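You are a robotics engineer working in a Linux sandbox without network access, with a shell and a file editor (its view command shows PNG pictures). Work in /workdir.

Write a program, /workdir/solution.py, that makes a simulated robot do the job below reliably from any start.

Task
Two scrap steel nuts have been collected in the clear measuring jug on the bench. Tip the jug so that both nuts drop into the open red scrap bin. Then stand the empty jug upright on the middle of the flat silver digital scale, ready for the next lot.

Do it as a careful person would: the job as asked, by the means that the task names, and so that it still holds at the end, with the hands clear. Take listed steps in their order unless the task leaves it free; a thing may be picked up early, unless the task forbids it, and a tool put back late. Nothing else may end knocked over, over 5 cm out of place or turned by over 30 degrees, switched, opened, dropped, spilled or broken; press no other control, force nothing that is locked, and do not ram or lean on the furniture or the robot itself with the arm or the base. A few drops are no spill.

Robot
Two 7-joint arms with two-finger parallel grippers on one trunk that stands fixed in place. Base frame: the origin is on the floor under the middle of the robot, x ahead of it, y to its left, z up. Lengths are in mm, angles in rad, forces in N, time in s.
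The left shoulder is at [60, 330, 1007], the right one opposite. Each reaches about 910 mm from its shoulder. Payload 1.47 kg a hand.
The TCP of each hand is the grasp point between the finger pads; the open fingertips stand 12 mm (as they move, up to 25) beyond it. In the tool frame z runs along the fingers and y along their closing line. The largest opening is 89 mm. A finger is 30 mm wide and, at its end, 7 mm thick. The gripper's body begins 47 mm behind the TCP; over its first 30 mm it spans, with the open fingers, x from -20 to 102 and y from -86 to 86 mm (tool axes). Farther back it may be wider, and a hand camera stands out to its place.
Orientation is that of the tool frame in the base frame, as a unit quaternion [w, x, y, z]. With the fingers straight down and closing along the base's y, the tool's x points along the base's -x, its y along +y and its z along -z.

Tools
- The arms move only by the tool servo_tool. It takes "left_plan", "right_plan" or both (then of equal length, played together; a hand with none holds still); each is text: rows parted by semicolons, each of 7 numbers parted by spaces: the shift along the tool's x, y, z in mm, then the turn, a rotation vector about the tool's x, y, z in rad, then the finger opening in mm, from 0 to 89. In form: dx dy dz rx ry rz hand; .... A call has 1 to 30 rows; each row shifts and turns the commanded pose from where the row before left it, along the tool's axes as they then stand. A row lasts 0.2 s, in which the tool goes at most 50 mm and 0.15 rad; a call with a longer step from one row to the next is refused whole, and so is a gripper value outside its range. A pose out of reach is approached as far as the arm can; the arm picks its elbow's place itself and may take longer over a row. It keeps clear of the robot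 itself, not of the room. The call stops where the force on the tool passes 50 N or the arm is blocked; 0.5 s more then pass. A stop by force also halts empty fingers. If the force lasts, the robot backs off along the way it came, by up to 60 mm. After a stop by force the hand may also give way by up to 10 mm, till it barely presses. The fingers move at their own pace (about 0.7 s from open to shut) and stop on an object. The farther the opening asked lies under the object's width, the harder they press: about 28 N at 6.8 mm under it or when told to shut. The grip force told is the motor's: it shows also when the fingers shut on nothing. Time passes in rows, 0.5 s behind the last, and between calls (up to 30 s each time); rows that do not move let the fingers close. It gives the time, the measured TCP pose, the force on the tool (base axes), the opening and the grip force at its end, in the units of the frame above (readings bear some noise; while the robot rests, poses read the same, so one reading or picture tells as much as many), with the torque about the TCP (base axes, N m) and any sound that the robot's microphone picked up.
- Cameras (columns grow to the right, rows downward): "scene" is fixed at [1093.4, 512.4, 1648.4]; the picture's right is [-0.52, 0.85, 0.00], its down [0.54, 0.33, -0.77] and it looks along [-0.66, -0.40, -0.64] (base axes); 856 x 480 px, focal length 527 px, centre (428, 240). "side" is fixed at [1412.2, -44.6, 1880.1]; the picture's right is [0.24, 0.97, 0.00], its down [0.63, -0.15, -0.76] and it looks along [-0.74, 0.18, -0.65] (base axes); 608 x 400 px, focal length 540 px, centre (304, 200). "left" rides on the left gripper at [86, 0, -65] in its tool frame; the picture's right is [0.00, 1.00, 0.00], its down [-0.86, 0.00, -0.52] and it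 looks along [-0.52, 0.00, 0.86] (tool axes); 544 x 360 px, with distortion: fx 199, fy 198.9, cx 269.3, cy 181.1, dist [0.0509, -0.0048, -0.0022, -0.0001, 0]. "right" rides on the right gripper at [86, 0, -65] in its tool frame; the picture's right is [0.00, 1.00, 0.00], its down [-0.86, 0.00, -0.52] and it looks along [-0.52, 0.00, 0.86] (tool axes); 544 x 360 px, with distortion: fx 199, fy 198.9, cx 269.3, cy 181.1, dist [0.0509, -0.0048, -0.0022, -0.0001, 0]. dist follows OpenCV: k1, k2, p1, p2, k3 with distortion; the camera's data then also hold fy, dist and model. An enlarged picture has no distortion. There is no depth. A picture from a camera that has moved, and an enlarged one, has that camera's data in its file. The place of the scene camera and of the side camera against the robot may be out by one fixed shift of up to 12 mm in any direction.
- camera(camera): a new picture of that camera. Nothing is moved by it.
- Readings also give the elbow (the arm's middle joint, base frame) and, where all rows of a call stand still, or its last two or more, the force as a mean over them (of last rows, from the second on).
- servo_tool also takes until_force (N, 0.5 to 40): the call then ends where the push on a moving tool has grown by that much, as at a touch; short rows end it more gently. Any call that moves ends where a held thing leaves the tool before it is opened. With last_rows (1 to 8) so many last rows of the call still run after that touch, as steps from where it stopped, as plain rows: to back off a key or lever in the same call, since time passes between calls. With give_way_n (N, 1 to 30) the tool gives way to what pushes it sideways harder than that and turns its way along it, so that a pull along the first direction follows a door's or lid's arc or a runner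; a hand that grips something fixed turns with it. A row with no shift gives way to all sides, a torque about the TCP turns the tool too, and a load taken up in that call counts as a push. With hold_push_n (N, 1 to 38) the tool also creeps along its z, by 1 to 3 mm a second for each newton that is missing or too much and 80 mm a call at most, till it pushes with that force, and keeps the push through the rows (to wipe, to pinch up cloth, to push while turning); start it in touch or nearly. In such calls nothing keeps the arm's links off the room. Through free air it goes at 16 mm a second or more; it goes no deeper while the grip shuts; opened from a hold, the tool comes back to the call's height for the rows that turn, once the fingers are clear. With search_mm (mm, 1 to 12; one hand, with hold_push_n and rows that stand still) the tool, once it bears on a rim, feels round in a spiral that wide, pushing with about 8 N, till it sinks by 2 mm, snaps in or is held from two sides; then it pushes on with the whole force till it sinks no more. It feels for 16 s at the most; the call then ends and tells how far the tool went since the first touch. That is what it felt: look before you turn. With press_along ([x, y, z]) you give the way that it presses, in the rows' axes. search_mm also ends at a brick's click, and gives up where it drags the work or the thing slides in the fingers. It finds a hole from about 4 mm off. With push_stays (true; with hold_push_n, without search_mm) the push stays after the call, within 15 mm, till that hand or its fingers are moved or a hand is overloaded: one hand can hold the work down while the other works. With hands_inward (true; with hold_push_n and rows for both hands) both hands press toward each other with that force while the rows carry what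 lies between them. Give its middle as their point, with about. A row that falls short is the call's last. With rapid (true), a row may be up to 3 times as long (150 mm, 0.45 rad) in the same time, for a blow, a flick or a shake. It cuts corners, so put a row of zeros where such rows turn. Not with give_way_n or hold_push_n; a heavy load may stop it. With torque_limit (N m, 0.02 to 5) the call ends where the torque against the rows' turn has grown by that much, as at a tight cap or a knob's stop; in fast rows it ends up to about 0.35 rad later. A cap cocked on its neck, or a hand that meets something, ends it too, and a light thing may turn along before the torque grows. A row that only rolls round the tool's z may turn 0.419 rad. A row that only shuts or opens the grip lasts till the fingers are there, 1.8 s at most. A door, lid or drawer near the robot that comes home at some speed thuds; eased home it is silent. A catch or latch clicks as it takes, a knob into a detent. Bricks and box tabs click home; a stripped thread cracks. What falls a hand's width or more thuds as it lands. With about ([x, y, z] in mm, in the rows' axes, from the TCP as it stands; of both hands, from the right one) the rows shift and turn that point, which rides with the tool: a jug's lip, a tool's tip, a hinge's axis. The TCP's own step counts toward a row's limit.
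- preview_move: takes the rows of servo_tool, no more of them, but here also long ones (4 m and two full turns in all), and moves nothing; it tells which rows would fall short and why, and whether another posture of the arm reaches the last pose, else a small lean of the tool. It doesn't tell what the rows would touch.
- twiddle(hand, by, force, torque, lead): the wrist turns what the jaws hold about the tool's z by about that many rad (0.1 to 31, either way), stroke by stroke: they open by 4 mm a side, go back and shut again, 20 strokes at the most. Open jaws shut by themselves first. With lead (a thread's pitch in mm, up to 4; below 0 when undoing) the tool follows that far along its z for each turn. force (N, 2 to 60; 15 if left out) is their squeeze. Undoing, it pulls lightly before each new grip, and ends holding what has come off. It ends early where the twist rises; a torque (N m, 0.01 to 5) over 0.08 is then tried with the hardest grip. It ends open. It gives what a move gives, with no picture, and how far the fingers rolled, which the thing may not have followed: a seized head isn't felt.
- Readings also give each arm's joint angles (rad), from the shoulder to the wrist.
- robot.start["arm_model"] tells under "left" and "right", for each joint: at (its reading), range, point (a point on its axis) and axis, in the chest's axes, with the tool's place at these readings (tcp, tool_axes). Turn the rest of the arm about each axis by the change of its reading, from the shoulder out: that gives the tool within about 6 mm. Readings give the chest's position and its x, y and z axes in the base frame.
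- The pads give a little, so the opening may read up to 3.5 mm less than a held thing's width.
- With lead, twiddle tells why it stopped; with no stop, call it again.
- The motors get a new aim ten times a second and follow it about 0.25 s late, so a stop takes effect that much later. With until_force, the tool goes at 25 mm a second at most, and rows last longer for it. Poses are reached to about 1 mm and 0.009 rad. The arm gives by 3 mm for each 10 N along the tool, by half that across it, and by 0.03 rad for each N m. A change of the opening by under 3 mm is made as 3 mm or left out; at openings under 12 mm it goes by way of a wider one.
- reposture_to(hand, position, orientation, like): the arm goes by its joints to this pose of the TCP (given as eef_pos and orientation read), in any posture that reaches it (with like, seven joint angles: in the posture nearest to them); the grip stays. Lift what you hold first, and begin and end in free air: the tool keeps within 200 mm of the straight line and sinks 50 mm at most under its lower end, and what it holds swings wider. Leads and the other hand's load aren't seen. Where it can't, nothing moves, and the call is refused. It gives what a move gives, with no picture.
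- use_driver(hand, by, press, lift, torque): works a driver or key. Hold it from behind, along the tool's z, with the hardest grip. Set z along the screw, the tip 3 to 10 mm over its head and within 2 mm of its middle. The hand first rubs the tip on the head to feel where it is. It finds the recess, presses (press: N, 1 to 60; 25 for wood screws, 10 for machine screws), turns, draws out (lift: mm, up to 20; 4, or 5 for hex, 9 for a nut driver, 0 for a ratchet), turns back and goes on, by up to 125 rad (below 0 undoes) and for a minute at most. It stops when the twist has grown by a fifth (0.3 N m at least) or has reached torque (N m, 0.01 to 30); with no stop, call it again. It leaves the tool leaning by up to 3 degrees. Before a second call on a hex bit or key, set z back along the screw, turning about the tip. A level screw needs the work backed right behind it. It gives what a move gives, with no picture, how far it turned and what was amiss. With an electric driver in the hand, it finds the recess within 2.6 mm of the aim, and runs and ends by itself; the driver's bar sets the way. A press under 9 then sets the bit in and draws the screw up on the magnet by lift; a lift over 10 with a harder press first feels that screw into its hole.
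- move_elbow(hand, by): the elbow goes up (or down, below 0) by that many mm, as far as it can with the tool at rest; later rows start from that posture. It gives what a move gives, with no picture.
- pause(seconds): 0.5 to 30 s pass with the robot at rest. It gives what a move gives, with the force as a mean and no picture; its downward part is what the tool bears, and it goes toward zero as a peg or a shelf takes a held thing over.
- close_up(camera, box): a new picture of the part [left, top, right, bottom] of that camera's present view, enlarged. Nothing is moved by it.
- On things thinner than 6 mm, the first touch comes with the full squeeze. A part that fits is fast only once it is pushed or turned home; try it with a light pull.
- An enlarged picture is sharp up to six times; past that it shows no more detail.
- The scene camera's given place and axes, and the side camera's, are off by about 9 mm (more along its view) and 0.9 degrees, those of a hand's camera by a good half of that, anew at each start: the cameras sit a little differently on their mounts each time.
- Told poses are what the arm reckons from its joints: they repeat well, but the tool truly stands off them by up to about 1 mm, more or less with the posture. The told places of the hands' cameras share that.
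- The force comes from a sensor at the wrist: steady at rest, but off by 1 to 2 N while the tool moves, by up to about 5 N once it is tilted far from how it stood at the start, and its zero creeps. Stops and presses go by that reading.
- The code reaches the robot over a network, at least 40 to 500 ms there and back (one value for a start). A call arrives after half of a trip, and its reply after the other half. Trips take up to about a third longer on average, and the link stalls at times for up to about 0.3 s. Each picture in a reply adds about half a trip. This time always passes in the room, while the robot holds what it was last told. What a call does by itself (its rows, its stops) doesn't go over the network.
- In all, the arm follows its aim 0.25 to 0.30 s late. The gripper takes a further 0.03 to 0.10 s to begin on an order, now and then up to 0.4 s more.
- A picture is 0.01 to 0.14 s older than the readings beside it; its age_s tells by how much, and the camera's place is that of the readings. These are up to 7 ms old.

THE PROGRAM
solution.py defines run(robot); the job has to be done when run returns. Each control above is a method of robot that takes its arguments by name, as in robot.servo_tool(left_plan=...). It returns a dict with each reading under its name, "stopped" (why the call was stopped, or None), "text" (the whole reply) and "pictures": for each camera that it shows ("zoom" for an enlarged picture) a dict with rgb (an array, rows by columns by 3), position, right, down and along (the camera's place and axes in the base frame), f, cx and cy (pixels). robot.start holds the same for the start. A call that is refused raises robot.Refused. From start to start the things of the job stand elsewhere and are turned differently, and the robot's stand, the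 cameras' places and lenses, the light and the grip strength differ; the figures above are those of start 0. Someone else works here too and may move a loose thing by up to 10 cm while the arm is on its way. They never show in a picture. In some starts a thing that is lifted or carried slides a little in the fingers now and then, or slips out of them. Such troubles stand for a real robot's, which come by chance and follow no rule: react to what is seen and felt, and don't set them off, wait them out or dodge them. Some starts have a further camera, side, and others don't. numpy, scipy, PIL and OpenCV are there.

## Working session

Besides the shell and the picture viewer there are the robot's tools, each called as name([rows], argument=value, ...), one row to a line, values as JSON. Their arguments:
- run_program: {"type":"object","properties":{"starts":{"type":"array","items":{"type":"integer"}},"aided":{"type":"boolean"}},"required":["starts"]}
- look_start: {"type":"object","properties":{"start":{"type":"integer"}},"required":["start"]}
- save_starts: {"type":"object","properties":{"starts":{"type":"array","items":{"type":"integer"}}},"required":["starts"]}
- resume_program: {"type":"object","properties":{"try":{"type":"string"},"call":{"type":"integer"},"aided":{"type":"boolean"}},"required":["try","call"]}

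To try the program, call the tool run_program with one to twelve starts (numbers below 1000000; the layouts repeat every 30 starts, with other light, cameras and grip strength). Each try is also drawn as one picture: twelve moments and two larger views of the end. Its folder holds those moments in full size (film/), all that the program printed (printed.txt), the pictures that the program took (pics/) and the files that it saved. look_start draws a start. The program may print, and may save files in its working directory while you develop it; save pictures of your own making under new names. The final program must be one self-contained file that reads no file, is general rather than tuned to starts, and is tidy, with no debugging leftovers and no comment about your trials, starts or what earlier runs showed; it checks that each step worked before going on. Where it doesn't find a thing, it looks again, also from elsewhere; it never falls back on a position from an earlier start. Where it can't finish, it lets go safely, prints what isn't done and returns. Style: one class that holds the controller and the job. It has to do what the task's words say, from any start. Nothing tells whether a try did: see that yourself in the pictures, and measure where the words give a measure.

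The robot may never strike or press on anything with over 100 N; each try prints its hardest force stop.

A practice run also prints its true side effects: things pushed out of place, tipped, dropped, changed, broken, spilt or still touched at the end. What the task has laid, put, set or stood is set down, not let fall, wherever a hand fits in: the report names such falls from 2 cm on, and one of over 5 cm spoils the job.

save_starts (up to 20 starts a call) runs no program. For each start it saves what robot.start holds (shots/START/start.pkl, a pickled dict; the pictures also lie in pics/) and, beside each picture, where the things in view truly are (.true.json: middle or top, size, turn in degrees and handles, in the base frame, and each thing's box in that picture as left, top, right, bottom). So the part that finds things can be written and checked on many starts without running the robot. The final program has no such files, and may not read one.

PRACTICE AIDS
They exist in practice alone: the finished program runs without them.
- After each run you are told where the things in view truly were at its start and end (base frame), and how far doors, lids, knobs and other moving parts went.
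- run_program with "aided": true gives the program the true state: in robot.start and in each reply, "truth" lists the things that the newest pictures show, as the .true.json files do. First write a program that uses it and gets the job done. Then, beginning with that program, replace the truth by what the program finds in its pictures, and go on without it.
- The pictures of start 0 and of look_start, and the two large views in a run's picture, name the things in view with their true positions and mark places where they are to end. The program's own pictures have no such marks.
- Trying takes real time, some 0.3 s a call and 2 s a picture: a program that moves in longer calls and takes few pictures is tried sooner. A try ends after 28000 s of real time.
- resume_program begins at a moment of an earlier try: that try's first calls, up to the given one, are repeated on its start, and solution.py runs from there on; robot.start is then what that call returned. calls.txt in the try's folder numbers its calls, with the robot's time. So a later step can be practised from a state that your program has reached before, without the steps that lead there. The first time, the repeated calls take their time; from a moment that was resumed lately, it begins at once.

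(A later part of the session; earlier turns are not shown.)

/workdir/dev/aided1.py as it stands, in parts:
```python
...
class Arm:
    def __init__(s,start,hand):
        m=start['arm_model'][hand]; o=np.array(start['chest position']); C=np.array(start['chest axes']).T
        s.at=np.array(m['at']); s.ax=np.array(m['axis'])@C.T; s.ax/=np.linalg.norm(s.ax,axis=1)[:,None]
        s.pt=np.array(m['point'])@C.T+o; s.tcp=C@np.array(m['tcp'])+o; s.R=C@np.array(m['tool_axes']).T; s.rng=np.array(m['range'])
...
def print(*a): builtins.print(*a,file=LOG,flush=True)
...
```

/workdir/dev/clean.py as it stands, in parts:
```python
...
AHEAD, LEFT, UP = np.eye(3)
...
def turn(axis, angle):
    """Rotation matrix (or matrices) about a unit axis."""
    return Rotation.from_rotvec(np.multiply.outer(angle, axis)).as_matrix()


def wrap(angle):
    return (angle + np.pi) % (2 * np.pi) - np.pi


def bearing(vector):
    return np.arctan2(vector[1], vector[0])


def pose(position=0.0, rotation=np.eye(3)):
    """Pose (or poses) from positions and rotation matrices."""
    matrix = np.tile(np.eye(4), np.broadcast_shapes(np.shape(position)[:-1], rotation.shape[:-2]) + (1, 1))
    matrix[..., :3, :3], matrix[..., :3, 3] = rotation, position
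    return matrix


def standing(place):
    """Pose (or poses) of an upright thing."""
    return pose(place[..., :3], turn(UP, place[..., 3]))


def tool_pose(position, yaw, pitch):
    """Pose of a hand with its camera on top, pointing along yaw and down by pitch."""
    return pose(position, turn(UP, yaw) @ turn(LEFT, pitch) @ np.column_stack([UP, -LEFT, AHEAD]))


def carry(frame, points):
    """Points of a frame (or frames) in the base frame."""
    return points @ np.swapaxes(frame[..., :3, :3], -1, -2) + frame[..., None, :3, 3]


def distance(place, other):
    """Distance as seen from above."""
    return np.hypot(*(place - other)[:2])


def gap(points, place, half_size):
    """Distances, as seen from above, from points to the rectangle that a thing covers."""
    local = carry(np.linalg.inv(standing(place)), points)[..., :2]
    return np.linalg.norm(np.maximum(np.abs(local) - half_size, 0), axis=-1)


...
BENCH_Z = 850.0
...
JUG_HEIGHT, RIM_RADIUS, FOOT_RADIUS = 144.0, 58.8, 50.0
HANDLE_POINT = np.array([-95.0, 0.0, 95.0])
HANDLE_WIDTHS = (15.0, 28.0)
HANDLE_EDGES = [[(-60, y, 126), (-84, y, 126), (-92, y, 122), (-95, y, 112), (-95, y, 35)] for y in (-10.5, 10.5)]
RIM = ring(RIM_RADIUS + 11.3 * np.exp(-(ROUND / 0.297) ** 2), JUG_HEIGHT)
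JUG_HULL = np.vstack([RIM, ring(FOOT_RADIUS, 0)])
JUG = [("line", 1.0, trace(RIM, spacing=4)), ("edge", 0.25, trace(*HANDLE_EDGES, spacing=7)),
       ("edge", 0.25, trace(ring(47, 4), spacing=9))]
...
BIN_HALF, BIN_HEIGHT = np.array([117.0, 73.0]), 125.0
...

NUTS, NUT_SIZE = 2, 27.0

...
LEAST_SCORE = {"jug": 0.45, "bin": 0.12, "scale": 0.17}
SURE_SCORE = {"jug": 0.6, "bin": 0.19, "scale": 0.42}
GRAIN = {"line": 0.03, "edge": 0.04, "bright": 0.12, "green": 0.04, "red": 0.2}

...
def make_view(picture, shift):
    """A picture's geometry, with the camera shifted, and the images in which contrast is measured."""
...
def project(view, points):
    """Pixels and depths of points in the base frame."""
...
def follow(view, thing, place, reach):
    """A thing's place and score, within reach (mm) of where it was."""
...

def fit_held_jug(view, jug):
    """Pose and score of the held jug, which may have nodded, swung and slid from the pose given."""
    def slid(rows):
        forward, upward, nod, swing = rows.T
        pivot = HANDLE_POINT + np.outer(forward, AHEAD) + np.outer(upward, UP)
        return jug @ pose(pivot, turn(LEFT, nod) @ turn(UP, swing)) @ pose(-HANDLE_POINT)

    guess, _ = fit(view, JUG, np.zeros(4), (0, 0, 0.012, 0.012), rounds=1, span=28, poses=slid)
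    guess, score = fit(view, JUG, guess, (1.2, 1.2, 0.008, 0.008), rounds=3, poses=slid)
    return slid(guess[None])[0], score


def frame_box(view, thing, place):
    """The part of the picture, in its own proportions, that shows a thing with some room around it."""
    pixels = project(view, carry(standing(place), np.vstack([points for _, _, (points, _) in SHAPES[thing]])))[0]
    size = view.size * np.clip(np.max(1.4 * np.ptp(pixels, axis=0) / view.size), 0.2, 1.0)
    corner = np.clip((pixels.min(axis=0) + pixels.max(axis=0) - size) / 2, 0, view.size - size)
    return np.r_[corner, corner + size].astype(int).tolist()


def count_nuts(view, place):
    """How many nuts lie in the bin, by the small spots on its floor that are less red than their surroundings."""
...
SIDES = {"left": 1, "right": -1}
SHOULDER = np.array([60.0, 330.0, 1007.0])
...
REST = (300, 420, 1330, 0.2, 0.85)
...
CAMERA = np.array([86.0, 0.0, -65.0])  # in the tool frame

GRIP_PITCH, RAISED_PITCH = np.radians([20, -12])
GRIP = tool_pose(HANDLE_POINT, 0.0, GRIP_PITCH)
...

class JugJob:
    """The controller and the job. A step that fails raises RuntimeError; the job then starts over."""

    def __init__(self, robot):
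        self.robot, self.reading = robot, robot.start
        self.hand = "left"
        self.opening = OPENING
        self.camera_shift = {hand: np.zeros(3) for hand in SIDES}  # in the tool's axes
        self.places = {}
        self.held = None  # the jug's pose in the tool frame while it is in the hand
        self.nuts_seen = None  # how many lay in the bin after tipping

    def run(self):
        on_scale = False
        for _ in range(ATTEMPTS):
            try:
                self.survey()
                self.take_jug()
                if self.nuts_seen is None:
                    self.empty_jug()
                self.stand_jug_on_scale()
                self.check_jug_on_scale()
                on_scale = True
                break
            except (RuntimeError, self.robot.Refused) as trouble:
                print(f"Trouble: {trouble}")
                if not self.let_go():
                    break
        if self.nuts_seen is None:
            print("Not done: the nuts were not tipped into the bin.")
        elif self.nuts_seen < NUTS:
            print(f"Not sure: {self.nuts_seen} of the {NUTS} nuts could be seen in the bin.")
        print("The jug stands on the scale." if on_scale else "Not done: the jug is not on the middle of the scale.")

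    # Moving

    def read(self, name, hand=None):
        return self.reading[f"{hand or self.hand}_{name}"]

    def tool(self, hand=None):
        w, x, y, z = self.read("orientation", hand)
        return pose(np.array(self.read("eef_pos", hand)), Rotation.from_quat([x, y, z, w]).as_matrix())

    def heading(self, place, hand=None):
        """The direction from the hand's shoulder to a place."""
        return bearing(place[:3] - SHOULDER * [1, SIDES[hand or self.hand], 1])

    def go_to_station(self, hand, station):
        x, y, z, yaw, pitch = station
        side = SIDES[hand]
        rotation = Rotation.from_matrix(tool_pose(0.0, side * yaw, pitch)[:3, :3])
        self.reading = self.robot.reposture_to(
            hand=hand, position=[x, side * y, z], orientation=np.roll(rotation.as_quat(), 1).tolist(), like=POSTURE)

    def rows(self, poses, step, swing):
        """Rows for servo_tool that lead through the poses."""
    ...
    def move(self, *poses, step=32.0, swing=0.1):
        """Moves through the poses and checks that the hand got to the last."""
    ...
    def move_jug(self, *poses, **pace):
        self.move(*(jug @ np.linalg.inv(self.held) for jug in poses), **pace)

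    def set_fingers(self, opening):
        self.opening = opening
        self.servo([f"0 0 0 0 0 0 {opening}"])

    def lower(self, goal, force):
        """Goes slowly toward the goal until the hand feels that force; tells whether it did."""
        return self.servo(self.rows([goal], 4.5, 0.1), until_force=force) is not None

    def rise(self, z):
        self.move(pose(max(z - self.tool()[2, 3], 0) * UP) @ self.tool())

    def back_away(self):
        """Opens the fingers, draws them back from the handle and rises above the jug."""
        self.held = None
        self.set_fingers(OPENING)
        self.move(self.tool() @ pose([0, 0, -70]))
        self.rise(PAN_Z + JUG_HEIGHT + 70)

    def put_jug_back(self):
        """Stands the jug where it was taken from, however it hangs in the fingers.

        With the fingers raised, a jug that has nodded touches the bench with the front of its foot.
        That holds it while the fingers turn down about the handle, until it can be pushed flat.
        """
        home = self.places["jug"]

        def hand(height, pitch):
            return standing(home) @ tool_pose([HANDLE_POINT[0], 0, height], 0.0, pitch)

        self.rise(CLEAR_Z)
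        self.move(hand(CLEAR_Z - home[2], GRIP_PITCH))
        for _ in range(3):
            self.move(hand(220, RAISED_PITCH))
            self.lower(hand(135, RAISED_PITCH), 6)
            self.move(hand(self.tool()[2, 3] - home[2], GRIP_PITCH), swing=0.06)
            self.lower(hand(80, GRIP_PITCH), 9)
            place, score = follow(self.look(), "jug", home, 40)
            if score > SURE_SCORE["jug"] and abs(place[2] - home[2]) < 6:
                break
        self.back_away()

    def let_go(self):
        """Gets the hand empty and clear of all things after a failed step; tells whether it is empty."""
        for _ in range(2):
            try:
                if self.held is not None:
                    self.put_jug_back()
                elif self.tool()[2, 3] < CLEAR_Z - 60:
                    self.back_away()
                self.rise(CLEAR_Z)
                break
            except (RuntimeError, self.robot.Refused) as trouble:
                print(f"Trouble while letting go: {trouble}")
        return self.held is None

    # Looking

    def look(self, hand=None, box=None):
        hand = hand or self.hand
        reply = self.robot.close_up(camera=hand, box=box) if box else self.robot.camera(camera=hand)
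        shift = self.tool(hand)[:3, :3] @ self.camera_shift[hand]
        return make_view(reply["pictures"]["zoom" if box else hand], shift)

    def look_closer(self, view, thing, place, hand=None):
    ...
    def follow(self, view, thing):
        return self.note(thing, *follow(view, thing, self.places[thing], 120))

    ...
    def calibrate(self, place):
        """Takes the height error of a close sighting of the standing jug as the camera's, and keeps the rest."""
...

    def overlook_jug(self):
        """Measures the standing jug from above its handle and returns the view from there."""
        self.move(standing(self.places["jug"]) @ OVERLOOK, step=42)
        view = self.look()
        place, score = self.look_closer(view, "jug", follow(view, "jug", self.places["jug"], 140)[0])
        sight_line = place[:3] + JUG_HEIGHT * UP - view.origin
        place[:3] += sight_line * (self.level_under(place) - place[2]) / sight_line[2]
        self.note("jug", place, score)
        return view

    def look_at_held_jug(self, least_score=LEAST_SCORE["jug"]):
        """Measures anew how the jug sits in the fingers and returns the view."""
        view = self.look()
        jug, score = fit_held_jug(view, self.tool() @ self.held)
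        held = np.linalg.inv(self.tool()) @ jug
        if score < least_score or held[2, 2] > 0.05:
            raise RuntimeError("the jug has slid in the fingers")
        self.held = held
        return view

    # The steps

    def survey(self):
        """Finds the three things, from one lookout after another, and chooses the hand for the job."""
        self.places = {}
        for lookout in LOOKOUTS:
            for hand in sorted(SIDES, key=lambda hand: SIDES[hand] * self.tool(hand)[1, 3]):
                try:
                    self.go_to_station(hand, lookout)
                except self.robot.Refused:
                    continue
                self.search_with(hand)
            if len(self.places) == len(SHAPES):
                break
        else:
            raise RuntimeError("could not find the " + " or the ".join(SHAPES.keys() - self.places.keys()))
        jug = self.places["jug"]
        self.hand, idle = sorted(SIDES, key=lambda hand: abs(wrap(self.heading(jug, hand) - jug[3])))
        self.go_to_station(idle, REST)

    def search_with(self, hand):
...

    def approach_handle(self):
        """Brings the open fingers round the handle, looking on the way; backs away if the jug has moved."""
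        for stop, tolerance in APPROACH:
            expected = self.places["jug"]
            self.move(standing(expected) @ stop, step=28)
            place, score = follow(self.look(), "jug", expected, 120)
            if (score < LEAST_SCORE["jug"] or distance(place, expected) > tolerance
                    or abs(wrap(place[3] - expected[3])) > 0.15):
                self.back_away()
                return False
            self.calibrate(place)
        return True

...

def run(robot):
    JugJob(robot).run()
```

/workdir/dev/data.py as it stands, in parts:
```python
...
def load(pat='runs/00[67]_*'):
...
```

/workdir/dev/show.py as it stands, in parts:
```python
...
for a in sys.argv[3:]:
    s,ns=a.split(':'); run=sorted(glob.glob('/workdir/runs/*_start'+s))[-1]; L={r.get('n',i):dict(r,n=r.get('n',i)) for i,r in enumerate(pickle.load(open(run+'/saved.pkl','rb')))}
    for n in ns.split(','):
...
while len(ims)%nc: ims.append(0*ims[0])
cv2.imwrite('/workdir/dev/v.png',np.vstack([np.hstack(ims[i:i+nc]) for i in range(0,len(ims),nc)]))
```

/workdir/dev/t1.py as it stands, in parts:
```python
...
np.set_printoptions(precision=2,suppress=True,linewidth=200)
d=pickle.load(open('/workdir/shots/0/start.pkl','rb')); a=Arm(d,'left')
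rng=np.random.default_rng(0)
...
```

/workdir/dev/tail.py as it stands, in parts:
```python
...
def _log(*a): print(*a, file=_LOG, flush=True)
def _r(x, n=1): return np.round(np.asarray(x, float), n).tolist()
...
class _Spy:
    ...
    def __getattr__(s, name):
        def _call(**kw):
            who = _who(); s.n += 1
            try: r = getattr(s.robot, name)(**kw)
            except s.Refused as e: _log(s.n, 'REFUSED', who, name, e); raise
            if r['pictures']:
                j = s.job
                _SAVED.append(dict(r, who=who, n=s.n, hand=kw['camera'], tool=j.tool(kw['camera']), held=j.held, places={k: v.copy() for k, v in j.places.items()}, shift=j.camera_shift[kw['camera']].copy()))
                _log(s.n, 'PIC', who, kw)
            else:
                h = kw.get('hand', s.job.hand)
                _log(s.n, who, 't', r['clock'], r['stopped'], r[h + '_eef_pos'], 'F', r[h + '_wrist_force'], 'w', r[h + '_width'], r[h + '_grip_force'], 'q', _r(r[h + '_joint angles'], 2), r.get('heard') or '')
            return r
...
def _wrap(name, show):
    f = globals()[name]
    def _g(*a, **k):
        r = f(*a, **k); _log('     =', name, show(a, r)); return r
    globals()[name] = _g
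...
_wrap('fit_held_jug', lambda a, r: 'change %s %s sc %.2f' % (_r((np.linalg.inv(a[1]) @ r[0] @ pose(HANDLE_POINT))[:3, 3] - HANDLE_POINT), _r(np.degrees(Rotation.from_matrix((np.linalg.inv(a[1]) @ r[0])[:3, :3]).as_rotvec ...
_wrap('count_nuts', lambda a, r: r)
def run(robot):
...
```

View /workdir/runs/017_start117/seq.png

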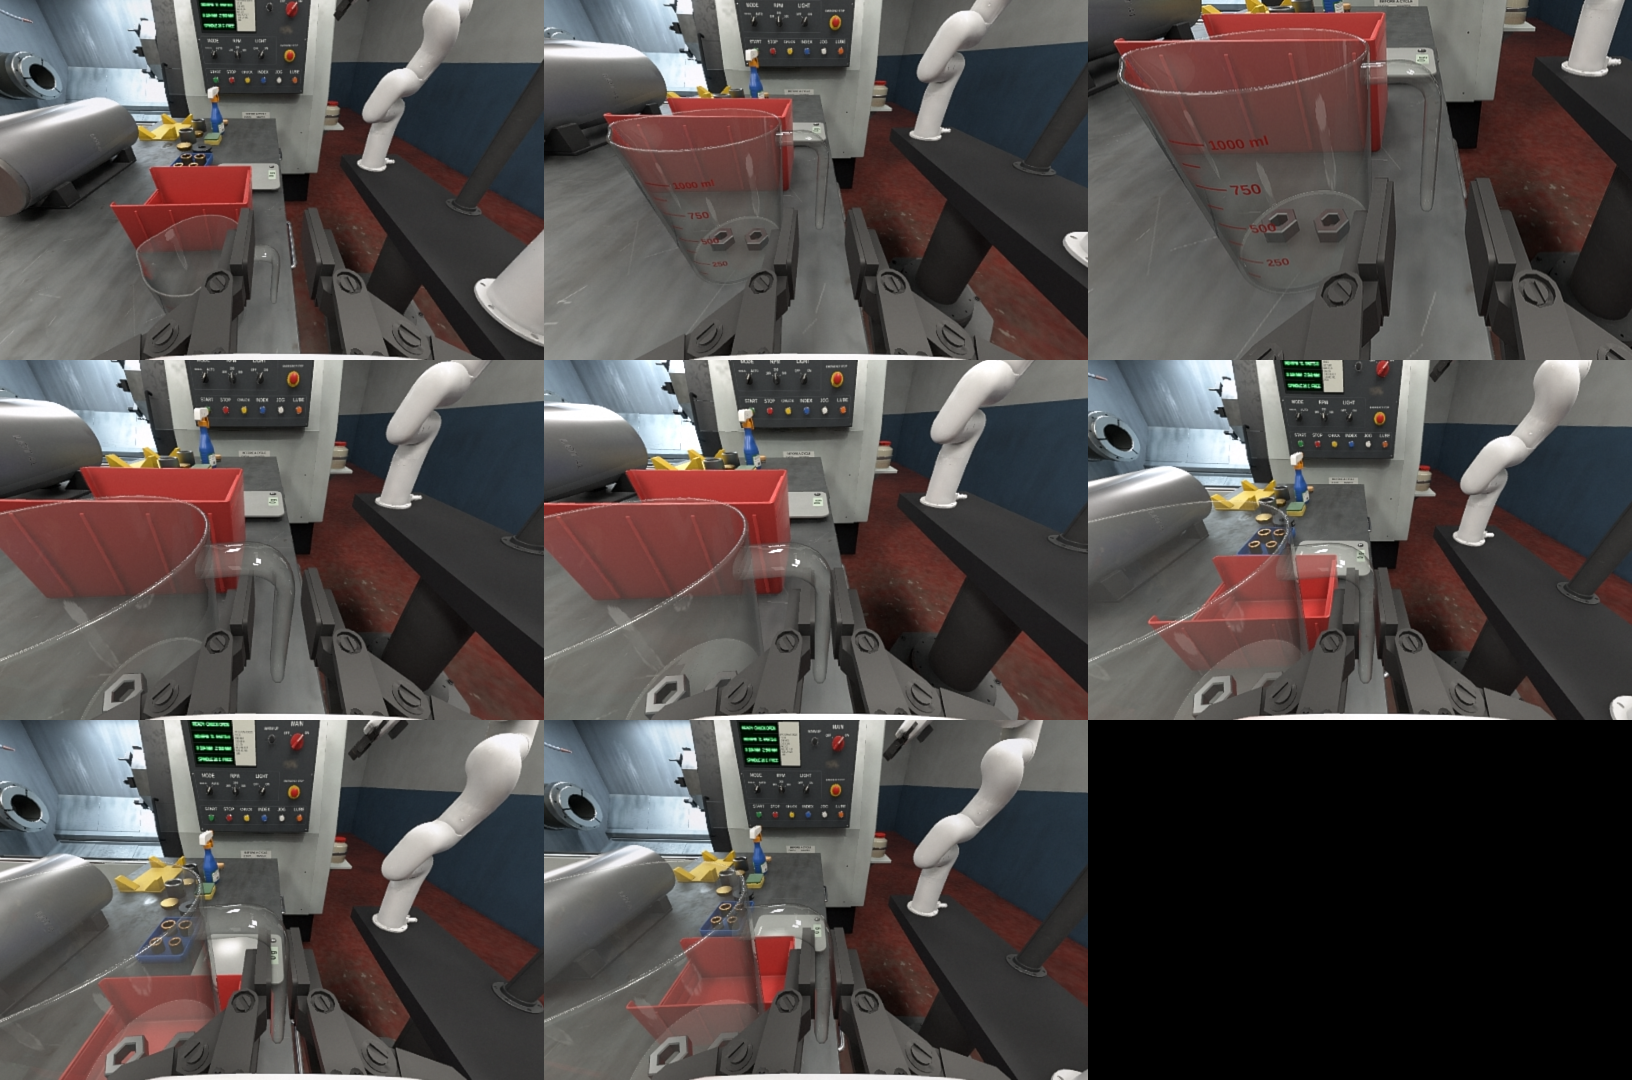

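```bash
cd /workdir && python3 - <<'EOF'
import pickle
S=pickle.load(open('shots/0/start.pkl','rb'))
m=S['arm_model']['left']; print([j['range'] for j in (m['joints'] if 'joints' in m else m.values()) if isinstance(j,dict) and 'range' in j] or str(m)[:700])
s=open('dev/clean.py').read()
def rep(a,b):
    global s
    assert s.count(a)==1,(s.count(a),a); s=s.replace(a,b)
def between(a,b,new):
    global s
    assert s.count(a)==1,(s.count(a),a); i=s.index(a); j=s.index(b,i); s=s[:i]+new+s[j:]
rep("""HANDLE_POINT = np.array([-95.0, 0.0, 95.0])
HANDLE_WIDTHS = (15.0, 28.0)
""","""HANDLE_POINT = np.array([-93.0, 0.0, 97.0])
HANDLE_WIDTHS = (6.0, 21.0)
""")
rep("NUTS, NUT_SIZE = 2, 27.0","NUTS, NUT_SIZE, NUT_WEIGHT = 2, 27.0, 0.33")
between("def fit_held_jug(","def frame_box(",'''def fit_held_jug(view, jug):
    """Pose and score of the held jug, which may have slid and swayed in the fingers from the pose given."""
    def slid(rows):
        sideways, upward, sway, nod = rows.T
        pivot = HANDLE_POINT + np.outer(sideways, LEFT) + np.outer(upward, UP)
        return jug @ pose(pivot, turn(AHEAD, sway) @ turn(LEFT, nod)) @ pose(-HANDLE_POINT)

    guess, _ = fit(view, JUG, np.zeros(4), (2.5, 1.5, 0.025, 0), rounds=1, span=8, poses=slid)
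    guess, score = fit(view, JUG, guess, (1.2, 0.8, 0.012, 0.012), rounds=3, span=3, poses=slid)
    return slid(guess[None])[0], score


''')
between("GRIP_PITCH, RAISED_PITCH","class JugJob",'''# The hand comes from beside the jug, a little from behind, and puts one finger between the handle and the wall.
GRIP_YAW = np.radians(75)
OPENING = 34.0
STANDOFF = 75.0
HAND_ROOM = 115.0  # between the hand's axis and the bin
CARRY_Z = BENCH_Z + BIN_HEIGHT + 40.0  # of the jug's foot
CLEAR_Z = BENCH_Z + 250.0  # of the hand
POUR_Z = BENCH_Z + BIN_HEIGHT + 22.0
FULL_TIPS = np.radians([120, 135])
CENTRED = 12.0
ATTEMPTS = 5


''')
between("    def __init__(self, robot):","    # Moving",'''    def __init__(self, robot):
        self.robot, self.reading = robot, robot.start
        self.hand = "left"
        self.side = 1  # 1 where the hand comes from the jug's left, -1 from its right
        self.opening = OPENING
        self.camera_shift = {hand: np.zeros(3) for hand in SIDES}  # in the tool's axes
        self.places = {}
        self.held = None  # the jug's pose in the tool frame while it is in the hand
        self.tips_left = list(FULL_TIPS)
        self.emptied = self.on_scale = self.nuts_in_bin = False

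    def run(self):
        for _ in range(ATTEMPTS):
            try:
                self.survey()
                self.take_jug()
                if not self.emptied:
                    self.empty_jug()
                self.stand_jug_on_scale()
                self.check_jug_on_scale()
                self.check_nuts_in_bin()
                break
            except (RuntimeError, self.robot.Refused) as trouble:
                print(f"Trouble: {trouble}")
                if not self.let_go():
                    break
        print("Both nuts lie in the bin." if self.nuts_in_bin else "Not done: the nuts were not both seen in the bin.")
        print("The jug stands on the scale." if self.on_scale else "Not done: the jug is not centred on the scale.")

''')
between("    def back_away(self):","    # Looking",'''    def back_away(self):
        """Opens the fingers, draws them out of the handle and rises above the jug."""
        self.held = None
        self.set_fingers(OPENING)
        self.move(self.tool() @ pose([0, 0, -STANDOFF]), step=12)
        self.rise(CLEAR_Z)

    def put_jug_back(self):
        """Stands the jug where it was taken from, going by touch since it may sit anyhow in the fingers."""
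        grip = standing(self.places["jug"]) @ tool_pose(HANDLE_POINT, -self.side * np.pi / 2, 0.0)
        self.rise(CARRY_Z + 190)
        self.move(pose(250 * UP) @ grip)
        if not self.lower(pose(-40 * UP) @ grip, 7):
            raise RuntimeError("the jug did not come to stand")
        self.back_away()

    def let_go(self):
        """Gets the hand empty and clear of all things after a failed step; tells whether it is empty."""
        for _ in range(2):
            try:
                if self.held is not None:
                    self.put_jug_back()
                elif self.tool()[2, 3] < CLEAR_Z - 60:
                    self.back_away()
                break
            except (RuntimeError, self.robot.Refused) as trouble:
                print(f"Trouble while letting go: {trouble}")
        return self.held is None

    def weigh(self):
        """The load on the hand, in N."""
        self.reading = self.robot.pause(seconds=1.0)
        return -self.read("wrist_force")[2]

''')
between("    def overlook_jug(self):","        view = self.look()\n        place, score = self.look_closer",'''    def overlook_jug(self):
        """Measures the standing jug from above and returns the view from there."""
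        facing = np.r_[self.places["jug"][:3], self.heading(self.places["jug"])]
        self.move(standing(facing) @ tool_pose([-145, 0, 310], 0.0, np.radians(45)), step=42)
''')
between("    def look_at_held_jug(","    # The steps",'''    def look_at_held_jug(self):
        """Measures anew how the jug sits in the fingers and returns the view."""
        view = self.look()
        jug, score = fit_held_jug(view, self.tool() @ self.held)
        if score < LEAST_HELD_SCORE:
            raise RuntimeError("the jug has slid far in the fingers")
        self.held = np.linalg.inv(self.tool()) @ jug
        return view

''')
rep('GRAIN = {','LEAST_HELD_SCORE = 0.2\nGRAIN = {')
rep('''        jug = self.places["jug"]
        self.hand, idle = sorted(SIDES, key=lambda hand: abs(wrap(self.heading(jug, hand) - jug[3])))
        self.go_to_station(idle, REST)
''','''        self.hand, self.side = min(((hand, side) for hand in SIDES for side in (1, -1)), key=self.awkwardness)
        self.go_to_station(next(hand for hand in SIDES if hand != self.hand), REST)
''')
between("    def approach_handle(self):","def run(robot):",'''    def grip(self, side):
        """The pose in which the fingers lie round the handle."""
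        return standing(self.places["jug"]) @ tool_pose(HANDLE_POINT, -side * GRIP_YAW, 0.0)

    def crowding(self, tool):
        """A cost that grows as a level hand in that pose comes close to the bin."""
        hand_line = carry(tool, np.outer(np.linspace(-350, -50, 11), UP))
        return 0.03 * max(HAND_ROOM - gap(hand_line, self.places["bin"], BIN_HALF).min(), 0)

    def awkwardness(self, choice):
        """The cost of taking the jug with a hand from a side: the wrist's bend, the reach and the bin in the way."""
        hand, side = choice
        grip = self.grip(side)
        bend = wrap(bearing(grip[:3, 2]) - self.heading(grip[:3, 3], hand))
        return abs(bend) + 0.005 * distance(grip[:3, 3], SHOULDER * [1, SIDES[hand], 1]) + self.crowding(grip)

    def approach_handle(self):
        """Brings the fingers before the handle, looking on the way; tells whether the jug was where expected."""
        for height in (110, 0):
            expected = self.places["jug"]
            self.move(pose(height * UP) @ self.grip(self.side) @ pose([0, 0, -STANDOFF]))
            place, score = follow(self.look(), "jug", expected, 120)
            if score < LEAST_SCORE["jug"] or distance(place, expected) > 20:
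                self.rise(CLEAR_Z)
                return False
        self.calibrate(place)
        return True

    def take_jug(self):
        self.opening, self.on_scale = OPENING, False
        for _ in range(3):
            self.overlook_jug()
            if self.approach_handle():
                break
        else:
            raise RuntimeError("the jug did not stay where it was seen")
        grip = self.grip(self.side)
        self.move(grip @ pose([0, 0, -50]), grip, step=12)
        self.set_fingers(0)
        yaw = bearing(grip[:3, 2]) + self.side * np.pi / 2
        squared = np.r_[grip[:3, 3] - turn(UP, yaw) @ HANDLE_POINT, yaw]
        place, score = fit(self.look(), JUG, squared, (2.5, 2.5, 1, 0), rounds=3, span=12)
        if not HANDLE_WIDTHS[0] < self.read("width") < HANDLE_WIDTHS[1] or score < LEAST_HELD_SCORE:
            raise RuntimeError("the fingers did not shut on the handle")
        self.calibrate(place)
        self.held = np.linalg.inv(self.tool()) @ standing(self.places["jug"])
        self.move_jug(self.above(self.places["jug"], CARRY_Z), step=14)
        self.follow(self.look_at_held_jug(), "bin")

    @staticmethod
    def above(place, z):
        return standing(np.array([place[0], place[1], z, place[3]]))

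    def tipped(self, angle):
        """Pose of the jug tipped by the angle, its spout over the bin and all of it above the walls."""
        bin_place = self.places["bin"]
        swivel, tip = turn(UP, self.heading(bin_place) + self.side * np.radians(65)), turn(LEFT, angle)
        position = carry(standing(bin_place), -15 * AHEAD)[0] - swivel @ (25 * AHEAD + tip @ SPOUT)
        position[2] = np.interp(angle, [0, np.pi / 2], [CARRY_Z, POUR_Z]) - (JUG_HULL @ tip[2]).min()
        return pose(position, swivel @ tip)

    def tip(self, start, end, swing=0.1):
        angles = np.linspace(start, end, int(abs(end - start) / 0.19) + 2)
        self.move_jug(*map(self.tipped, angles), swing=swing)

    def empty_jug(self):
        """Tips the jug over the bin, and once more and further if it has not lost the weight of the nuts."""
        self.move_jug(self.tipped(0.0))
        self.look_at_held_jug()
        full = self.weigh()
        self.tip(0.0, 0.8)
        self.look()
        while self.tips_left:
            self.tip(0.8, np.pi / 2)
            self.tip(np.pi / 2, self.tips_left[0], swing=0.04)
            self.tip(self.tips_left.pop(0), 0.0)
            if full - self.weigh() > (NUTS - 0.5) * NUT_WEIGHT:
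                break
        self.emptied = True

    def place_on_scale(self):
        """The jug's place on the middle of the scale, turned so that the hand is at ease and clear of the bin."""
        scale = self.places["scale"]
        easiest = self.heading(scale) + self.side * np.radians(72)

        def cost(yaw):
            return abs(yaw - easiest) + self.crowding(standing(np.r_[scale[:3], yaw]) @ np.linalg.inv(self.held))

        return np.r_[scale[:3], min(easiest + np.linspace(-0.9, 0.9, 37), key=cost)]

    def stand_jug_on_scale(self):
        """Measures the scale from before it and again from just above its pan, then sets the jug down."""
        for _ in range(3):
            self.move_jug(self.above(self.place_on_scale(), CARRY_Z) @ pose([200, self.side * 150, 0]))
            self.follow(self.look_at_held_jug(), "scale")
            place = self.place_on_scale()
            self.move_jug(self.above(place, CARRY_Z))
            if self.lower_jug(place, 30):
                raise RuntimeError("the jug touched something above the scale")
            scale, score = follow(self.look_at_held_jug(), "scale", self.places["scale"], 120)
            if score > LEAST_SCORE["scale"] and distance(scale, place) < 15:
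                self.places["scale"] = scale
                self.set_down(self.place_on_scale())
                return
            self.move_jug(self.above(place, CARRY_Z))
        raise RuntimeError("the scale did not stay where it was seen")

    def lower_jug(self, place, height):
        """Lowers the jug to a height above a place; tells whether it touched on the way."""
        return self.lower(self.above(place, place[2] + height) @ np.linalg.inv(self.held), 4)

    def set_down(self, place):
        """Lowers the jug until the hand feels it stand, and lets go of it."""
        self.move_jug(self.above(place, place[2] + 25))
        if not self.lower_jug(place, -12) or (self.tool() @ self.held)[2, 3] > place[2] + 15:
            raise RuntimeError("the jug did not come to stand on the scale")
        self.places["jug"] = place
        self.back_away()

    def check_jug_on_scale(self):
        self.follow(self.overlook_jug(), "scale")
        off = distance(self.places["jug"], self.places["scale"])
        if off > CENTRED:
            raise RuntimeError(f"the jug stands {off:.0f} mm off the middle of the scale")
        self.on_scale = True

    def check_nuts_in_bin(self):
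        """Counts the nuts from straight above the bin; if one is missing, the jug is to be tipped further."""
        facing = np.r_[self.places["bin"][:3], self.heading(self.places["bin"])]
        self.move(standing(facing) @ tool_pose([-30, 0, 420], 0.0, np.radians(65)) @ pose(-CAMERA), step=42)
        view = self.look()
        self.follow(view, "bin")
        self.nuts_in_bin = count_nuts(view, self.places["bin"]) >= NUTS
        if not self.nuts_in_bin and self.tips_left:
            self.emptied = False
            raise RuntimeError("the nuts are not both in the bin")


''')
rep("JUG_HULL = np.vstack","SPOUT = RIM[len(RIM) // 2]\nJUG_HULL = np.vstack")
open('dev/clean.py','w').write(s)
t=open('dev/tail.py').read()
t=t.replace("""'w', r[h + '_width']""","""'T', r[h + '_torque'], 'w', r[h + '_width']""").replace("r['stopped'], r[h + '_eef_pos']","(r['stopped'] or '')[:60], r[h + '_eef_pos']")
t=t.replace("_wrap('count_nuts'","_wrap('count_nuts'").replace("def run(robot):","""_fit0 = fit
def fit(*a, **k):
    r = _fit0(*a, **k)
    if _sys._getframe(1).f_code.co_name == 'take_jug': _log('     = fit grip %s from %s sc %.2f' % (_r(r[0][:3]), _r(a[2][:3]), r[1]))
    return r
def run(robot):""")
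open('dev/tail.py','w').write(t)
EOF
cat dev/clean.py dev/tail.py > solution.py; python3 -c "import solution"; rm -f log.txt
```

```text
{'at': [0.97354, -0.47438, -0.16877, 1.24564, -0.10943, 2.36178, -2.39686], 'range': [[-3.05433, 3.05433], [-2.02458, 2.05949], [-3.05433, 3.05433], [-0.05236, 3.15905], [-3.05433, 3.05433], [-1.65806, 3.10669], [-3.05433, 3.05433]], 'point': [[60.0, 330.0, 0.0], [60.0, 330.0, 0.0], [-15.3, 440.7, 260.6], [17.9, 407.6, 284.3], [160.4, 287.6, 582.0], [160.4, 287.6, 582.0], [216.2, 236.1, 485.0]], 'axis': [[0.0, 0.0, -1.0], [0.8269, 0.5624, 0.0], [0.2569, -0.3778, -0.8895], [0.7311, 0.678, -0.0768], [-0.5169, 0.4768, -0.711], [0.6781, 0.735, 0.0], [0.0001, -0.0001, 1.0]], 'slides': [False, False, False, False, False, False, False], 'tcp': [216.2, 236.1, 335.2], 'tool_axes': [[-1.0, 0.0004, 0.0
```

run_program(starts=[117,123])

```text
start 117: the program ran to its end; ended at 164 s after 84 calls; force stops 0; side effects: none; picture: runs/018_start117/film.png
truly, at the start (base frame, mm): measuring jug middle [635.0, 394.0, 922.0], turned 180.0 degrees; scrap bin middle [721.0, 209.0, 912.0], turned 91.0 degrees; M16 nut middle [630.0, 394.0, 860.0], turned -90.0 degrees; M16 nut middle [670.0, 394.0, 860.0], turned -90.0 degrees; kitchen scale pan top [658.0, -16.0, 868.0], turned -90.0 degrees
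truly, at the end (base frame, mm): measuring jug middle [608.0, -17.0, 940.0], turned -154.0 degrees; scrap bin middle [723.0, 212.0, 912.0], turned 90.0 degrees; M16 nut middle [783.0, 166.0, 860.0], turned 79.0 degrees; M16 nut middle [702.0, 222.0, 860.0], turned -44.0 degrees; kitchen scale pan top [658.0, -16.0, 868.0], turned -90.0 degrees; kitchen scale middle [640.0, -16.0, 859.0], turned -90.0 degrees; kitchen scale tare button middle [554.0, -71.0, 869.0], slid to -0.0 (shut 0.0, open 2.0); small bronze bush middle [820.0, -46.0, 871.0], turned -90.0 degrees; left bench drawer middle [697.0, 167.0, 734.0], slid to 0.0 (shut 0.0, open 400.0)
truly, parts that move: kitchen scale tare button slides from 0 (shut) to 2 (open) mm: -0 at the start, -0 to -0 on the way, -0 at the end; left bench drawer slides from 0 (shut) to 400 (open) mm: 0 at the start, 0 to 0 on the way, 0 at the end
Trouble: the jug did not come to stand on the scale
Both nuts lie in the bin.
The jug stands on the scale.

start 123: the program ran to its end; ended at 150 s after 84 calls; force stops 0; side effects: none; picture: runs/018_start123/film.png
truly, at the start (base frame, mm): measuring jug middle [635.0, 421.0, 922.0], turned 180.0 degrees; scrap bin middle [680.0, 265.0, 912.0], turned -89.0 degrees; M16 nut middle [630.0, 421.0, 860.0], turned -90.0 degrees; M16 nut middle [670.0, 421.0, 860.0], turned -90.0 degrees; kitchen scale pan top [658.0, 11.0, 868.0], turned -90.0 degrees; kitchen scale tare button middle [554.0, -44.0, 869.0], slid to -0.0 (shut 0.0, open 2.0); kitchen scale middle [640.0, 11.0, 859.0], turned -90.0 degrees
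truly, at the end (base frame, mm): measuring jug middle [650.0, 7.0, 940.0], turned -151.0 degrees; scrap bin middle [679.0, 265.0, 912.0], turned -89.0 degrees; M16 nut middle [724.0, 222.0, 860.0], turned 90.0 degrees; M16 nut middle [654.0, 239.0, 866.0], turned 124.0 degrees; kitchen scale pan top [658.0, 11.0, 868.0], turned -90.0 degrees; kitchen scale middle [640.0, 11.0, 859.0], turned -90.0 degrees; kitchen scale tare button middle [554.0, -44.0, 869.0], slid to -0.0 (shut 0.0, open 2.0)
truly, parts that move: kitchen scale tare button slides from 0 (shut) to 2 (open) mm: -0 at the start, -0 to -0 on the way, -0 at the end; left bench drawer slides from 0 (shut) to 400 (open) mm: 0 at the start, 0 to 0 on the way, 0 at the end
Trouble: the jug did not come to stand on the scale
Both nuts lie in the bin.
The jug stands on the scale.
```

```bash
cd /workdir && cat > dev/l.sh <<'EOF'
#!/bin/bash
# l.sh start from to
f=$(ls -d /workdir/runs/*_start$1 | tail -1)/log.txt
awk -v a=$2 -v b=$3 '/^[0-9]/{n=$1} n>=a&&n<=b' $f | grep -v ' PIC ' | sed 's#/move_jug##; s#/move/servo##; s#/servo##; s#^\([0-9]*\) [a-z_/]*/#\1 #; s/stopped in row \([0-9]*\) ([a-z]* hand): /STOP\1 /; s/\.[0-9],/,/g; s/, /,/g' | cut -c1-${4:-200}
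EOF
chmod +x dev/l.sh; sed -i 's/; s\/\\\.\[0-9\],\/,\/g//' dev/l.sh; dev/l.sh 117 12 84
```

```text
12 overlook_jug t 19.9  [509.0,374.3,1154.9] F [-0.1,-0.2,0.1] T [0.0,-0.02,0.05] w 34.0 0.2 q [0.47,-0.7,-0.45,2.39,-0.58,0.66,0.43] 
     = follow jug [649.2,388.5,851.0] 1 sc 0.75
     = follow jug [652.2,388.0,847.0] 1 sc 0.93
15 approach_handle t 25.8  [537.1,458.4,1056.3] F [0.4,-0.5,-0.1] T [-0.04,-0.05,-0.05] w 34.0 0.0 q [1.4,-1.75,-1.37,1.85,-0.21,1.24,-1.31] 
     = follow jug [646.8,388.1,848.5] -1 sc 0.76
17 approach_handle t 28.2  [537.9,459.2,947.5] F [0.3,0.0,0.1] T [0.0,-0.03,-0.07] w 34.0 0.1 q [1.36,-1.75,-1.6,1.84,-0.18,1.23,-1.55] 
     = follow jug [648.8,386.4,848.5] 2 sc 0.77
19 take_jug t 31.5  [555.7,382.5,946.7] F [0.2,-0.2,-0.2] T [-0.05,-0.03,-0.06] w 34.0 0.1 q [1.39,-1.7,-1.66,2.04,-0.14,0.97,-1.59] 
20 set_fingers t 32.8  [555.4,381.8,948.1] F [0.7,-1.1,2.6] T [0.13,-0.42,-0.22] w 11.1 27.2 q [1.4,-1.7,-1.65,2.04,-0.14,0.97,-1.6] 
     = fit grip [647.2,397.2,849.5] from [644.7,410.3,850.0] sc 0.53
22 take_jug t 38.0  [558.2,383.9,1110.8] F [0.4,0.0,-2.4] T [-0.1,0.15,-0.08] w 10.7 26.7 q [1.43,-1.54,-1.36,2.01,-0.0,0.97,-1.36] 
     = fit_held_jug change [0.0,5.0,1.9] [1.4,0.2,0.0] sc 0.46
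     = follow bin [715.5,204.5,850.0] 1 sc 0.15
24 empty_jug t 42.5  [585.5,56.7,1110.8] F [0.2,-0.3,-2.2] T [-0.17,0.1,0.02] w 10.7 26.7 q [2.33,-1.08,-1.48,2.42,0.15,-0.98,-1.19] 
     = fit_held_jug change [-0.0,-20.3,8.3] [12.7,-0.0,-0.0] sc 0.49
26 weigh t 44.8  [585.3,56.8,1110.7] F [0.3,-0.1,-1.9] T [-0.16,0.12,0.01] w 10.7 26.6 q [2.33,-1.08,-1.48,2.42,0.15,-0.98,-1.19] 
27 tip t 48.1  [573.0,71.0,1164.5] F [0.4,-0.2,-2.1] T [-0.06,0.03,0.02] w 10.7 26.6 q [2.54,-1.45,-1.25,2.37,0.16,-1.33,-0.87] 
29 tip t 51.3  [628.9,148.5,1160.3] F [0.2,0.1,-2.1] T [0.09,-0.06,0.01] w 10.7 26.3 q [2.48,-1.64,-1.0,2.23,0.47,-1.29,-0.52] 
30 tip t 55.2  [681.2,221.8,1168.6] F [0.3,-0.2,-1.3] T [0.09,-0.05,0.03] w 10.7 26.5 q [2.47,-1.7,-0.79,1.97,0.76,-1.21,-0.41] thud,thud
31 tip t 61.0  [569.2,67.6,1096.5] F [0.6,-0.1,-1.3] T [-0.1,0.07,-0.02] w 10.7 26.6 q [2.37,-1.26,-1.64,2.47,-0.27,-1.15,-1.14] 
32 weigh t 62.6  [569.4,67.8,1097.0] F [0.3,-0.2,-1.4] T [-0.12,0.07,0.01] w 10.7 26.5 q [2.37,-1.26,-1.64,2.47,-0.27,-1.15,-1.14] 
33 stand_jug_on_scale t 64.1  [592.7,190.5,1098.0] F [0.5,-0.3,-1.3] T [-0.09,0.08,-0.05] w 10.7 26.7 q [1.82,-1.63,-1.61,2.45,-0.79,-0.34,-0.9] 
     = fit_held_jug change [0.0,-19.7,-9.2] [-4.6,0.2,-0.0] sc 0.37
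     = follow scale [621.0,-21.5,868.0] 179 sc 0.23
35 stand_jug_on_scale t 67.6  [521.3,-44.7,1110.1] F [0.8,0.1,-1.5] T [-0.08,0.07,-0.1] w 10.7 26.3 q [2.56,-1.13,-1.63,2.41,-0.2,-1.02,-1.03] 
36 lower t 73.7  [521.6,-45.9,991.4] F [0.5,-0.1,-1.3] T [-0.07,0.09,-0.05] w 10.7 26.6 q [2.66,-1.4,-1.9,2.37,-0.5,-1.11,-1.09] 
     = fit_held_jug change [-0.0,-17.2,2.2] [10.7,-1.9,-0.2] sc 0.53
     = follow scale [621.0,-23.5,868.0] 180 sc 0.22
38 set_down t 75.9  [509.5,-36.6,978.2] F [-1.1,0.1,5.5] T [0.47,-0.23,0.11] w 10.7 26.7 q [2.68,-1.58,-1.99,2.28,-0.84,-1.18,-1.05] 
39 lower t 77.1 STOP3 the force on the tool changed  [510.0,-36.5,977.8] F [1.4,0.4,1.3] T [0.15,-0.23,-0.1] w 11.1 26.5 q [2.68,-1.58,-1.99,2.28,-0.85,-1.18,-1.05] 
40 rise t 79.4  [514.3,-33.0,1204.5] F [0.3,-0.2,-1.2] T [-0.08,0.08,-0.02] w 10.7 26.7 q [2.53,-1.14,-1.47,2.36,-0.21,-1.03,-1.02] 
41 put_jug_back t 82.9  [559.0,369.0,1197.1] F [0.7,0.0,-1.4] T [-0.05,0.09,-0.11] w 11.5 25.3 q [1.58,-1.66,-1.12,1.93,-0.26,0.98,-1.03] 
42 lower t 89.6  [559.8,368.9,1061.7] F [0.5,0.0,-1.2] T [-0.03,0.12,-0.09] w 11.5 25.4 q [1.45,-1.74,-1.4,2.06,-0.24,0.94,-1.28] 
43 lower t 95.7 STOP27 the force on the tool changed [558.9,368.5,954.1] F [0.0,-0.3,0.4] T [-0.06,-0.08,-0.13] w 11.1 25.3 q [1.4,-1.74,-1.63,2.08,-0.2,0.92,-1.54] 
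44 set_fingers t 96.8  [559.0,368.7,952.9] F [0.4,0.1,0.3] T [0.0,-0.02,-0.08] w 33.6 0.0 q [1.4,-1.74,-1.64,2.08,-0.19,0.92,-1.53] 
45 back_away t 98.9  [535.7,440.2,953.3] F [0.6,-0.3,0.6] T [0.06,-0.01,-0.1] w 33.6 0.0 q [1.31,-1.73,-1.62,1.96,-0.17,1.12,-1.55] 
46 rise t 100.7  [537.2,439.1,1099.6] F [0.2,-0.1,0.2] T [-0.01,-0.02,-0.04] w 33.6 0.0 q [1.36,-1.59,-1.37,1.94,-0.04,1.11,-1.35] 
47 go_to_station t 102.2  [399.8,-199.4,1249.7] F [0.8,0.2,-0.1] T [0.03,0.08,0.01] w 88.8 0.1 q [0.52,-0.88,0.05,2.32,-0.5,0.95,0.7] 
     = follow jug [747.0,-88.0,812.0] 50 sc 0.41
     = follow jug [754.2,-95.0,830.0] 136 sc 0.40
     = follow jug [427.8,-531.5,840.0] 132 sc 0.33
     = follow bin [727.4,218.5,850.0] 0 sc 0.27
     = follow scale [627.0,-11.5,868.0] 180 sc 0.70
54 go_to_station t 110.1  [400.2,200.2,1249.7] F [-0.2,-0.2,0.1] T [0.02,-0.02,0.06] w 33.6 0.1 q [0.52,-0.88,0.04,2.32,-0.5,0.95,0.69] 
     = follow jug [659.2,392.2,846.5] 3 sc 0.95
57 go_to_station t 114.1  [299.7,-420.3,1329.8] F [0.4,0.0,-0.2] T [0.02,0.06,0.0] w 88.8 0.0 q [0.16,-1.01,-0.16,1.96,-0.28,1.46,0.16] 
58 overlook_jug t 116.2  [514.3,378.0,1156.3] F [-0.1,-0.3,0.6] T [0.02,0.04,0.05] w 33.6 0.2 q [0.47,-0.68,-0.45,2.37,-0.58,0.66,0.43] 
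     = follow jug [659.5,393.0,848.0] 4 sc 0.82
     = follow jug [659.2,392.2,848.0] 4 sc 0.95
61 approach_handle t 122.0  [541.0,454.9,1057.0] F [0.2,-0.7,0.6] T [0.05,-0.01,-0.03] w 33.6 0.1 q [1.35,-1.74,-1.39,1.93,-0.2,1.13,-1.32] 
     = follow jug [651.6,392.2,850.5] 7 sc 0.76
63 approach_handle t 124.3  [540.5,456.2,947.1] F [0.2,-0.7,0.8] T [0.09,0.0,0.0] w 33.6 0.1 q [1.32,-1.73,-1.62,1.92,-0.17,1.14,-1.57] 
     = follow jug [654.3,390.4,850.5] 6 sc 0.79
65 take_jug t 127.4  [562.4,380.4,946.6] F [0.5,-0.6,0.7] T [0.07,0.01,-0.06] w 33.6 0.1 q [1.37,-1.74,-1.65,2.1,-0.2,0.87,-1.54] 
66 set_fingers t 128.7  [562.5,379.6,948.6] F [0.8,-1.5,3.2] T [0.21,-0.39,-0.19] w 11.1 26.5 q [1.37,-1.74,-1.65,2.1,-0.2,0.87,-1.55] 
     = fit grip [652.3,402.1,849.8] from [648.6,414.0,850.0] sc 0.53
68 take_jug t 133.5  [564.9,380.7,1111.6] F [0.6,-0.6,-1.0] T [0.0,0.12,-0.06] w 10.7 26.7 q [1.42,-1.57,-1.35,2.06,-0.07,0.86,-1.31] 
     = fit_held_jug change [0.0,2.7,1.3] [-0.7,1.5,-0.0] sc 0.50
     = follow bin [716.4,208.5,850.0] 0 sc 0.18
70 stand_jug_on_scale t 137.1  [604.4,179.9,1111.3] F [0.2,-0.5,-1.0] T [-0.07,0.11,0.05] w 10.7 26.9 q [1.77,-1.28,-1.4,2.45,-0.08,-0.25,-1.19] 
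     = fit_held_jug change [0.0,-1.1,-0.9] [-1.4,-1.9,0.0] sc 0.44
     = follow scale [620.0,-25.5,868.0] -179 sc 0.30
72 stand_jug_on_scale t 140.7  [543.8,-77.1,1114.0] F [0.6,-0.4,-1.0] T [-0.05,0.13,-0.02] w 10.7 26.8 q [2.6,-0.95,-1.55,2.28,0.19,-0.81,-1.09] 
73 lower t 146.8  [542.2,-75.6,997.9] F [0.4,-0.4,-0.9] T [-0.04,0.12,0.0] w 10.7 27.1 q [2.7,-1.22,-1.79,2.32,-0.12,-0.96,-1.12] 
     = fit_held_jug change [0.0,-0.2,-3.2] [4.1,1.2,0.0] sc 0.45
     = follow scale [620.0,-21.5,868.0] 180 sc 0.22
75 set_down t 148.9  [542.9,-72.2,994.3] F [0.5,-0.7,-1.0] T [-0.07,0.12,0.02] w 10.7 26.9 q [2.71,-1.3,-1.83,2.3,-0.25,-1.01,-1.13] 
76 lower t 151.3 STOP9 the force on the tool changed  [543.7,-73.3,967.7] F [0.9,-0.9,0.7] T [-0.04,-0.09,-0.01] w 10.7 26.5 q [2.73,-1.37,-1.88,2.28,-0.34,-1.02,-1.14] 
77 set_fingers t 152.7  [543.4,-72.6,967.5] F [0.1,-0.6,0.4] T [0.01,0.0,0.04] w 34.0 0.1 q [2.72,-1.37,-1.88,2.28,-0.34,-1.02,-1.13] 
78 back_away t 154.8  [495.7,-14.5,965.3] F [0.4,-0.4,0.7] T [0.03,0.01,-0.01] w 34.0 0.1 q [2.54,-1.32,-1.9,2.55,-0.39,-1.1,-1.13] 
79 rise t 156.5  [495.3,-14.9,1099.0] F [0.2,-0.7,0.6] T [0.03,0.0,0.04] w 34.0 0.1 q [2.37,-1.01,-1.5,2.57,-0.01,-0.94,-1.02] 
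80 overlook_jug t 159.4  [497.6,55.5,1178.0] F [-0.2,-0.6,0.5] T [0.08,-0.01,0.08] w 34.0 0.1 q [-0.04,-0.45,0.51,2.16,0.43,0.62,-0.3] 
     = follow jug [624.2,-18.8,862.5] 27 sc 0.63
     = follow jug [625.5,-20.2,858.0] 26 sc 0.75
     = follow scale [621.0,-22.5,868.0] -180 sc 0.62
83 check_nuts_in_bin t 163.8  [637.8,223.6,1174.2] F [0.1,-0.1,0.5] T [0.02,0.04,0.02] w 34.0 0.1 q [-0.29,0.07,0.49,1.54,-0.04,1.11,0.02] 
     = follow bin [724.4,206.5,850.0] 2 sc 0.29
     = count_nuts 2
END {'bin': [724.38,206.5,850.0,0.03],'scale': [621.0,-22.5,868.0,3.15],'jug': [621.52,-17.92,868.0,0.46]} shift [1.7,-0.0,0.0]
```

```bash
cd /workdir && cat > dev/ov.py <<'EOF'
# ov.py NCOL WIDTH start:n,n   overlays the held jug as fitted anew (green) and as believed before (yellow)
import sys,pickle,glob; sys.path.insert(0,'/workdir/dev')
from clean import *
nc,w=int(sys.argv[1]),int(sys.argv[2]); h=int(w*0.662); ims=[]
for a in sys.argv[3:]:
    s,ns=a.split(':'); run=sorted(glob.glob('/workdir/runs/*_start'+s))[-1]; L={r['n']:r for r in pickle.load(open(run+'/saved.pkl','rb'))}
    for n in ns.split(','):
      for r in ([L[int(n)]] if n.isdigit() else [r for r in L.values() if n in r['who']]):
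        pic=list(r['pictures'].values())[0]; v=make_view(pic,r['tool'][:3,:3]@r['shift']); k=w/v.size[0]
        im=cv2.resize(pic['rgb'][:,:,::-1],(w,h),interpolation=cv2.INTER_CUBIC); txt=''
        if r['held'] is not None:
            J0=r['tool']@r['held']; J,sc=fit_held_jug(v,J0); txt='%.2f'%sc
            for T,c in((J0,(0,255,255)),(J,(0,255,0))):
                for _,_,(p,_) in JUG:
                    for x in project(v,carry(T,p))[0]: cv2.circle(im,tuple(np.int32((x+.5)*k).tolist()),1,c,-1)
        cv2.putText(im,'%s:%d %s'%(s,r['n'],txt),(4,14),0,0.5,(0,255,255),1); ims.append(im)
while len(ims)%nc: ims.append(0*ims[0])
cv2.imwrite('/workdir/dev/v.png',np.vstack([np.hstack(ims[i:i+nc]) for i in range(0,len(ims),nc)]))
EOF
grep -n 'scale' runs/018_start117/log.txt | head -2 | cut -c1-100; grep ' PIC ' runs/018_start117/log.txt | head -8 | cut -c1-100; python3 dev/ov.py 3 560 117:21,23,25,28,34,37,53,69,74
```

```text
12:     = follow scale [626.0, -11.5, 868.0] -180 sc 0.70
47:33 stand_jug_on_scale/move_jug/move/servo t 64.1  [592.7, 190.5, 1098.0] F [0.5, -0.3, -1.3] T [-
2 PIC survey/search_with/look {'camera': 'right'}
3 PIC survey/search_with/look_closer/look {'camera': 'right', 'box': [157, 67, 306, 165]}
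4 PIC survey/search_with/look_closer/look {'camera': 'right', 'box': [165, 68, 305, 160]}
5 PIC survey/search_with/look_closer/look {'camera': 'right', 'box': [159, 68, 298, 160]}
6 PIC survey/search_with/look_closer/look {'camera': 'right', 'box': [0, 49, 219, 194]}
7 PIC survey/search_with/look_closer/look {'camera': 'right', 'box': [119, 113, 275, 216]}
9 PIC survey/search_with/look {'camera': 'left'}
10 PIC survey/search_with/look_closer/look {'camera': 'left', 'box': [111, 94, 260, 193]}
```

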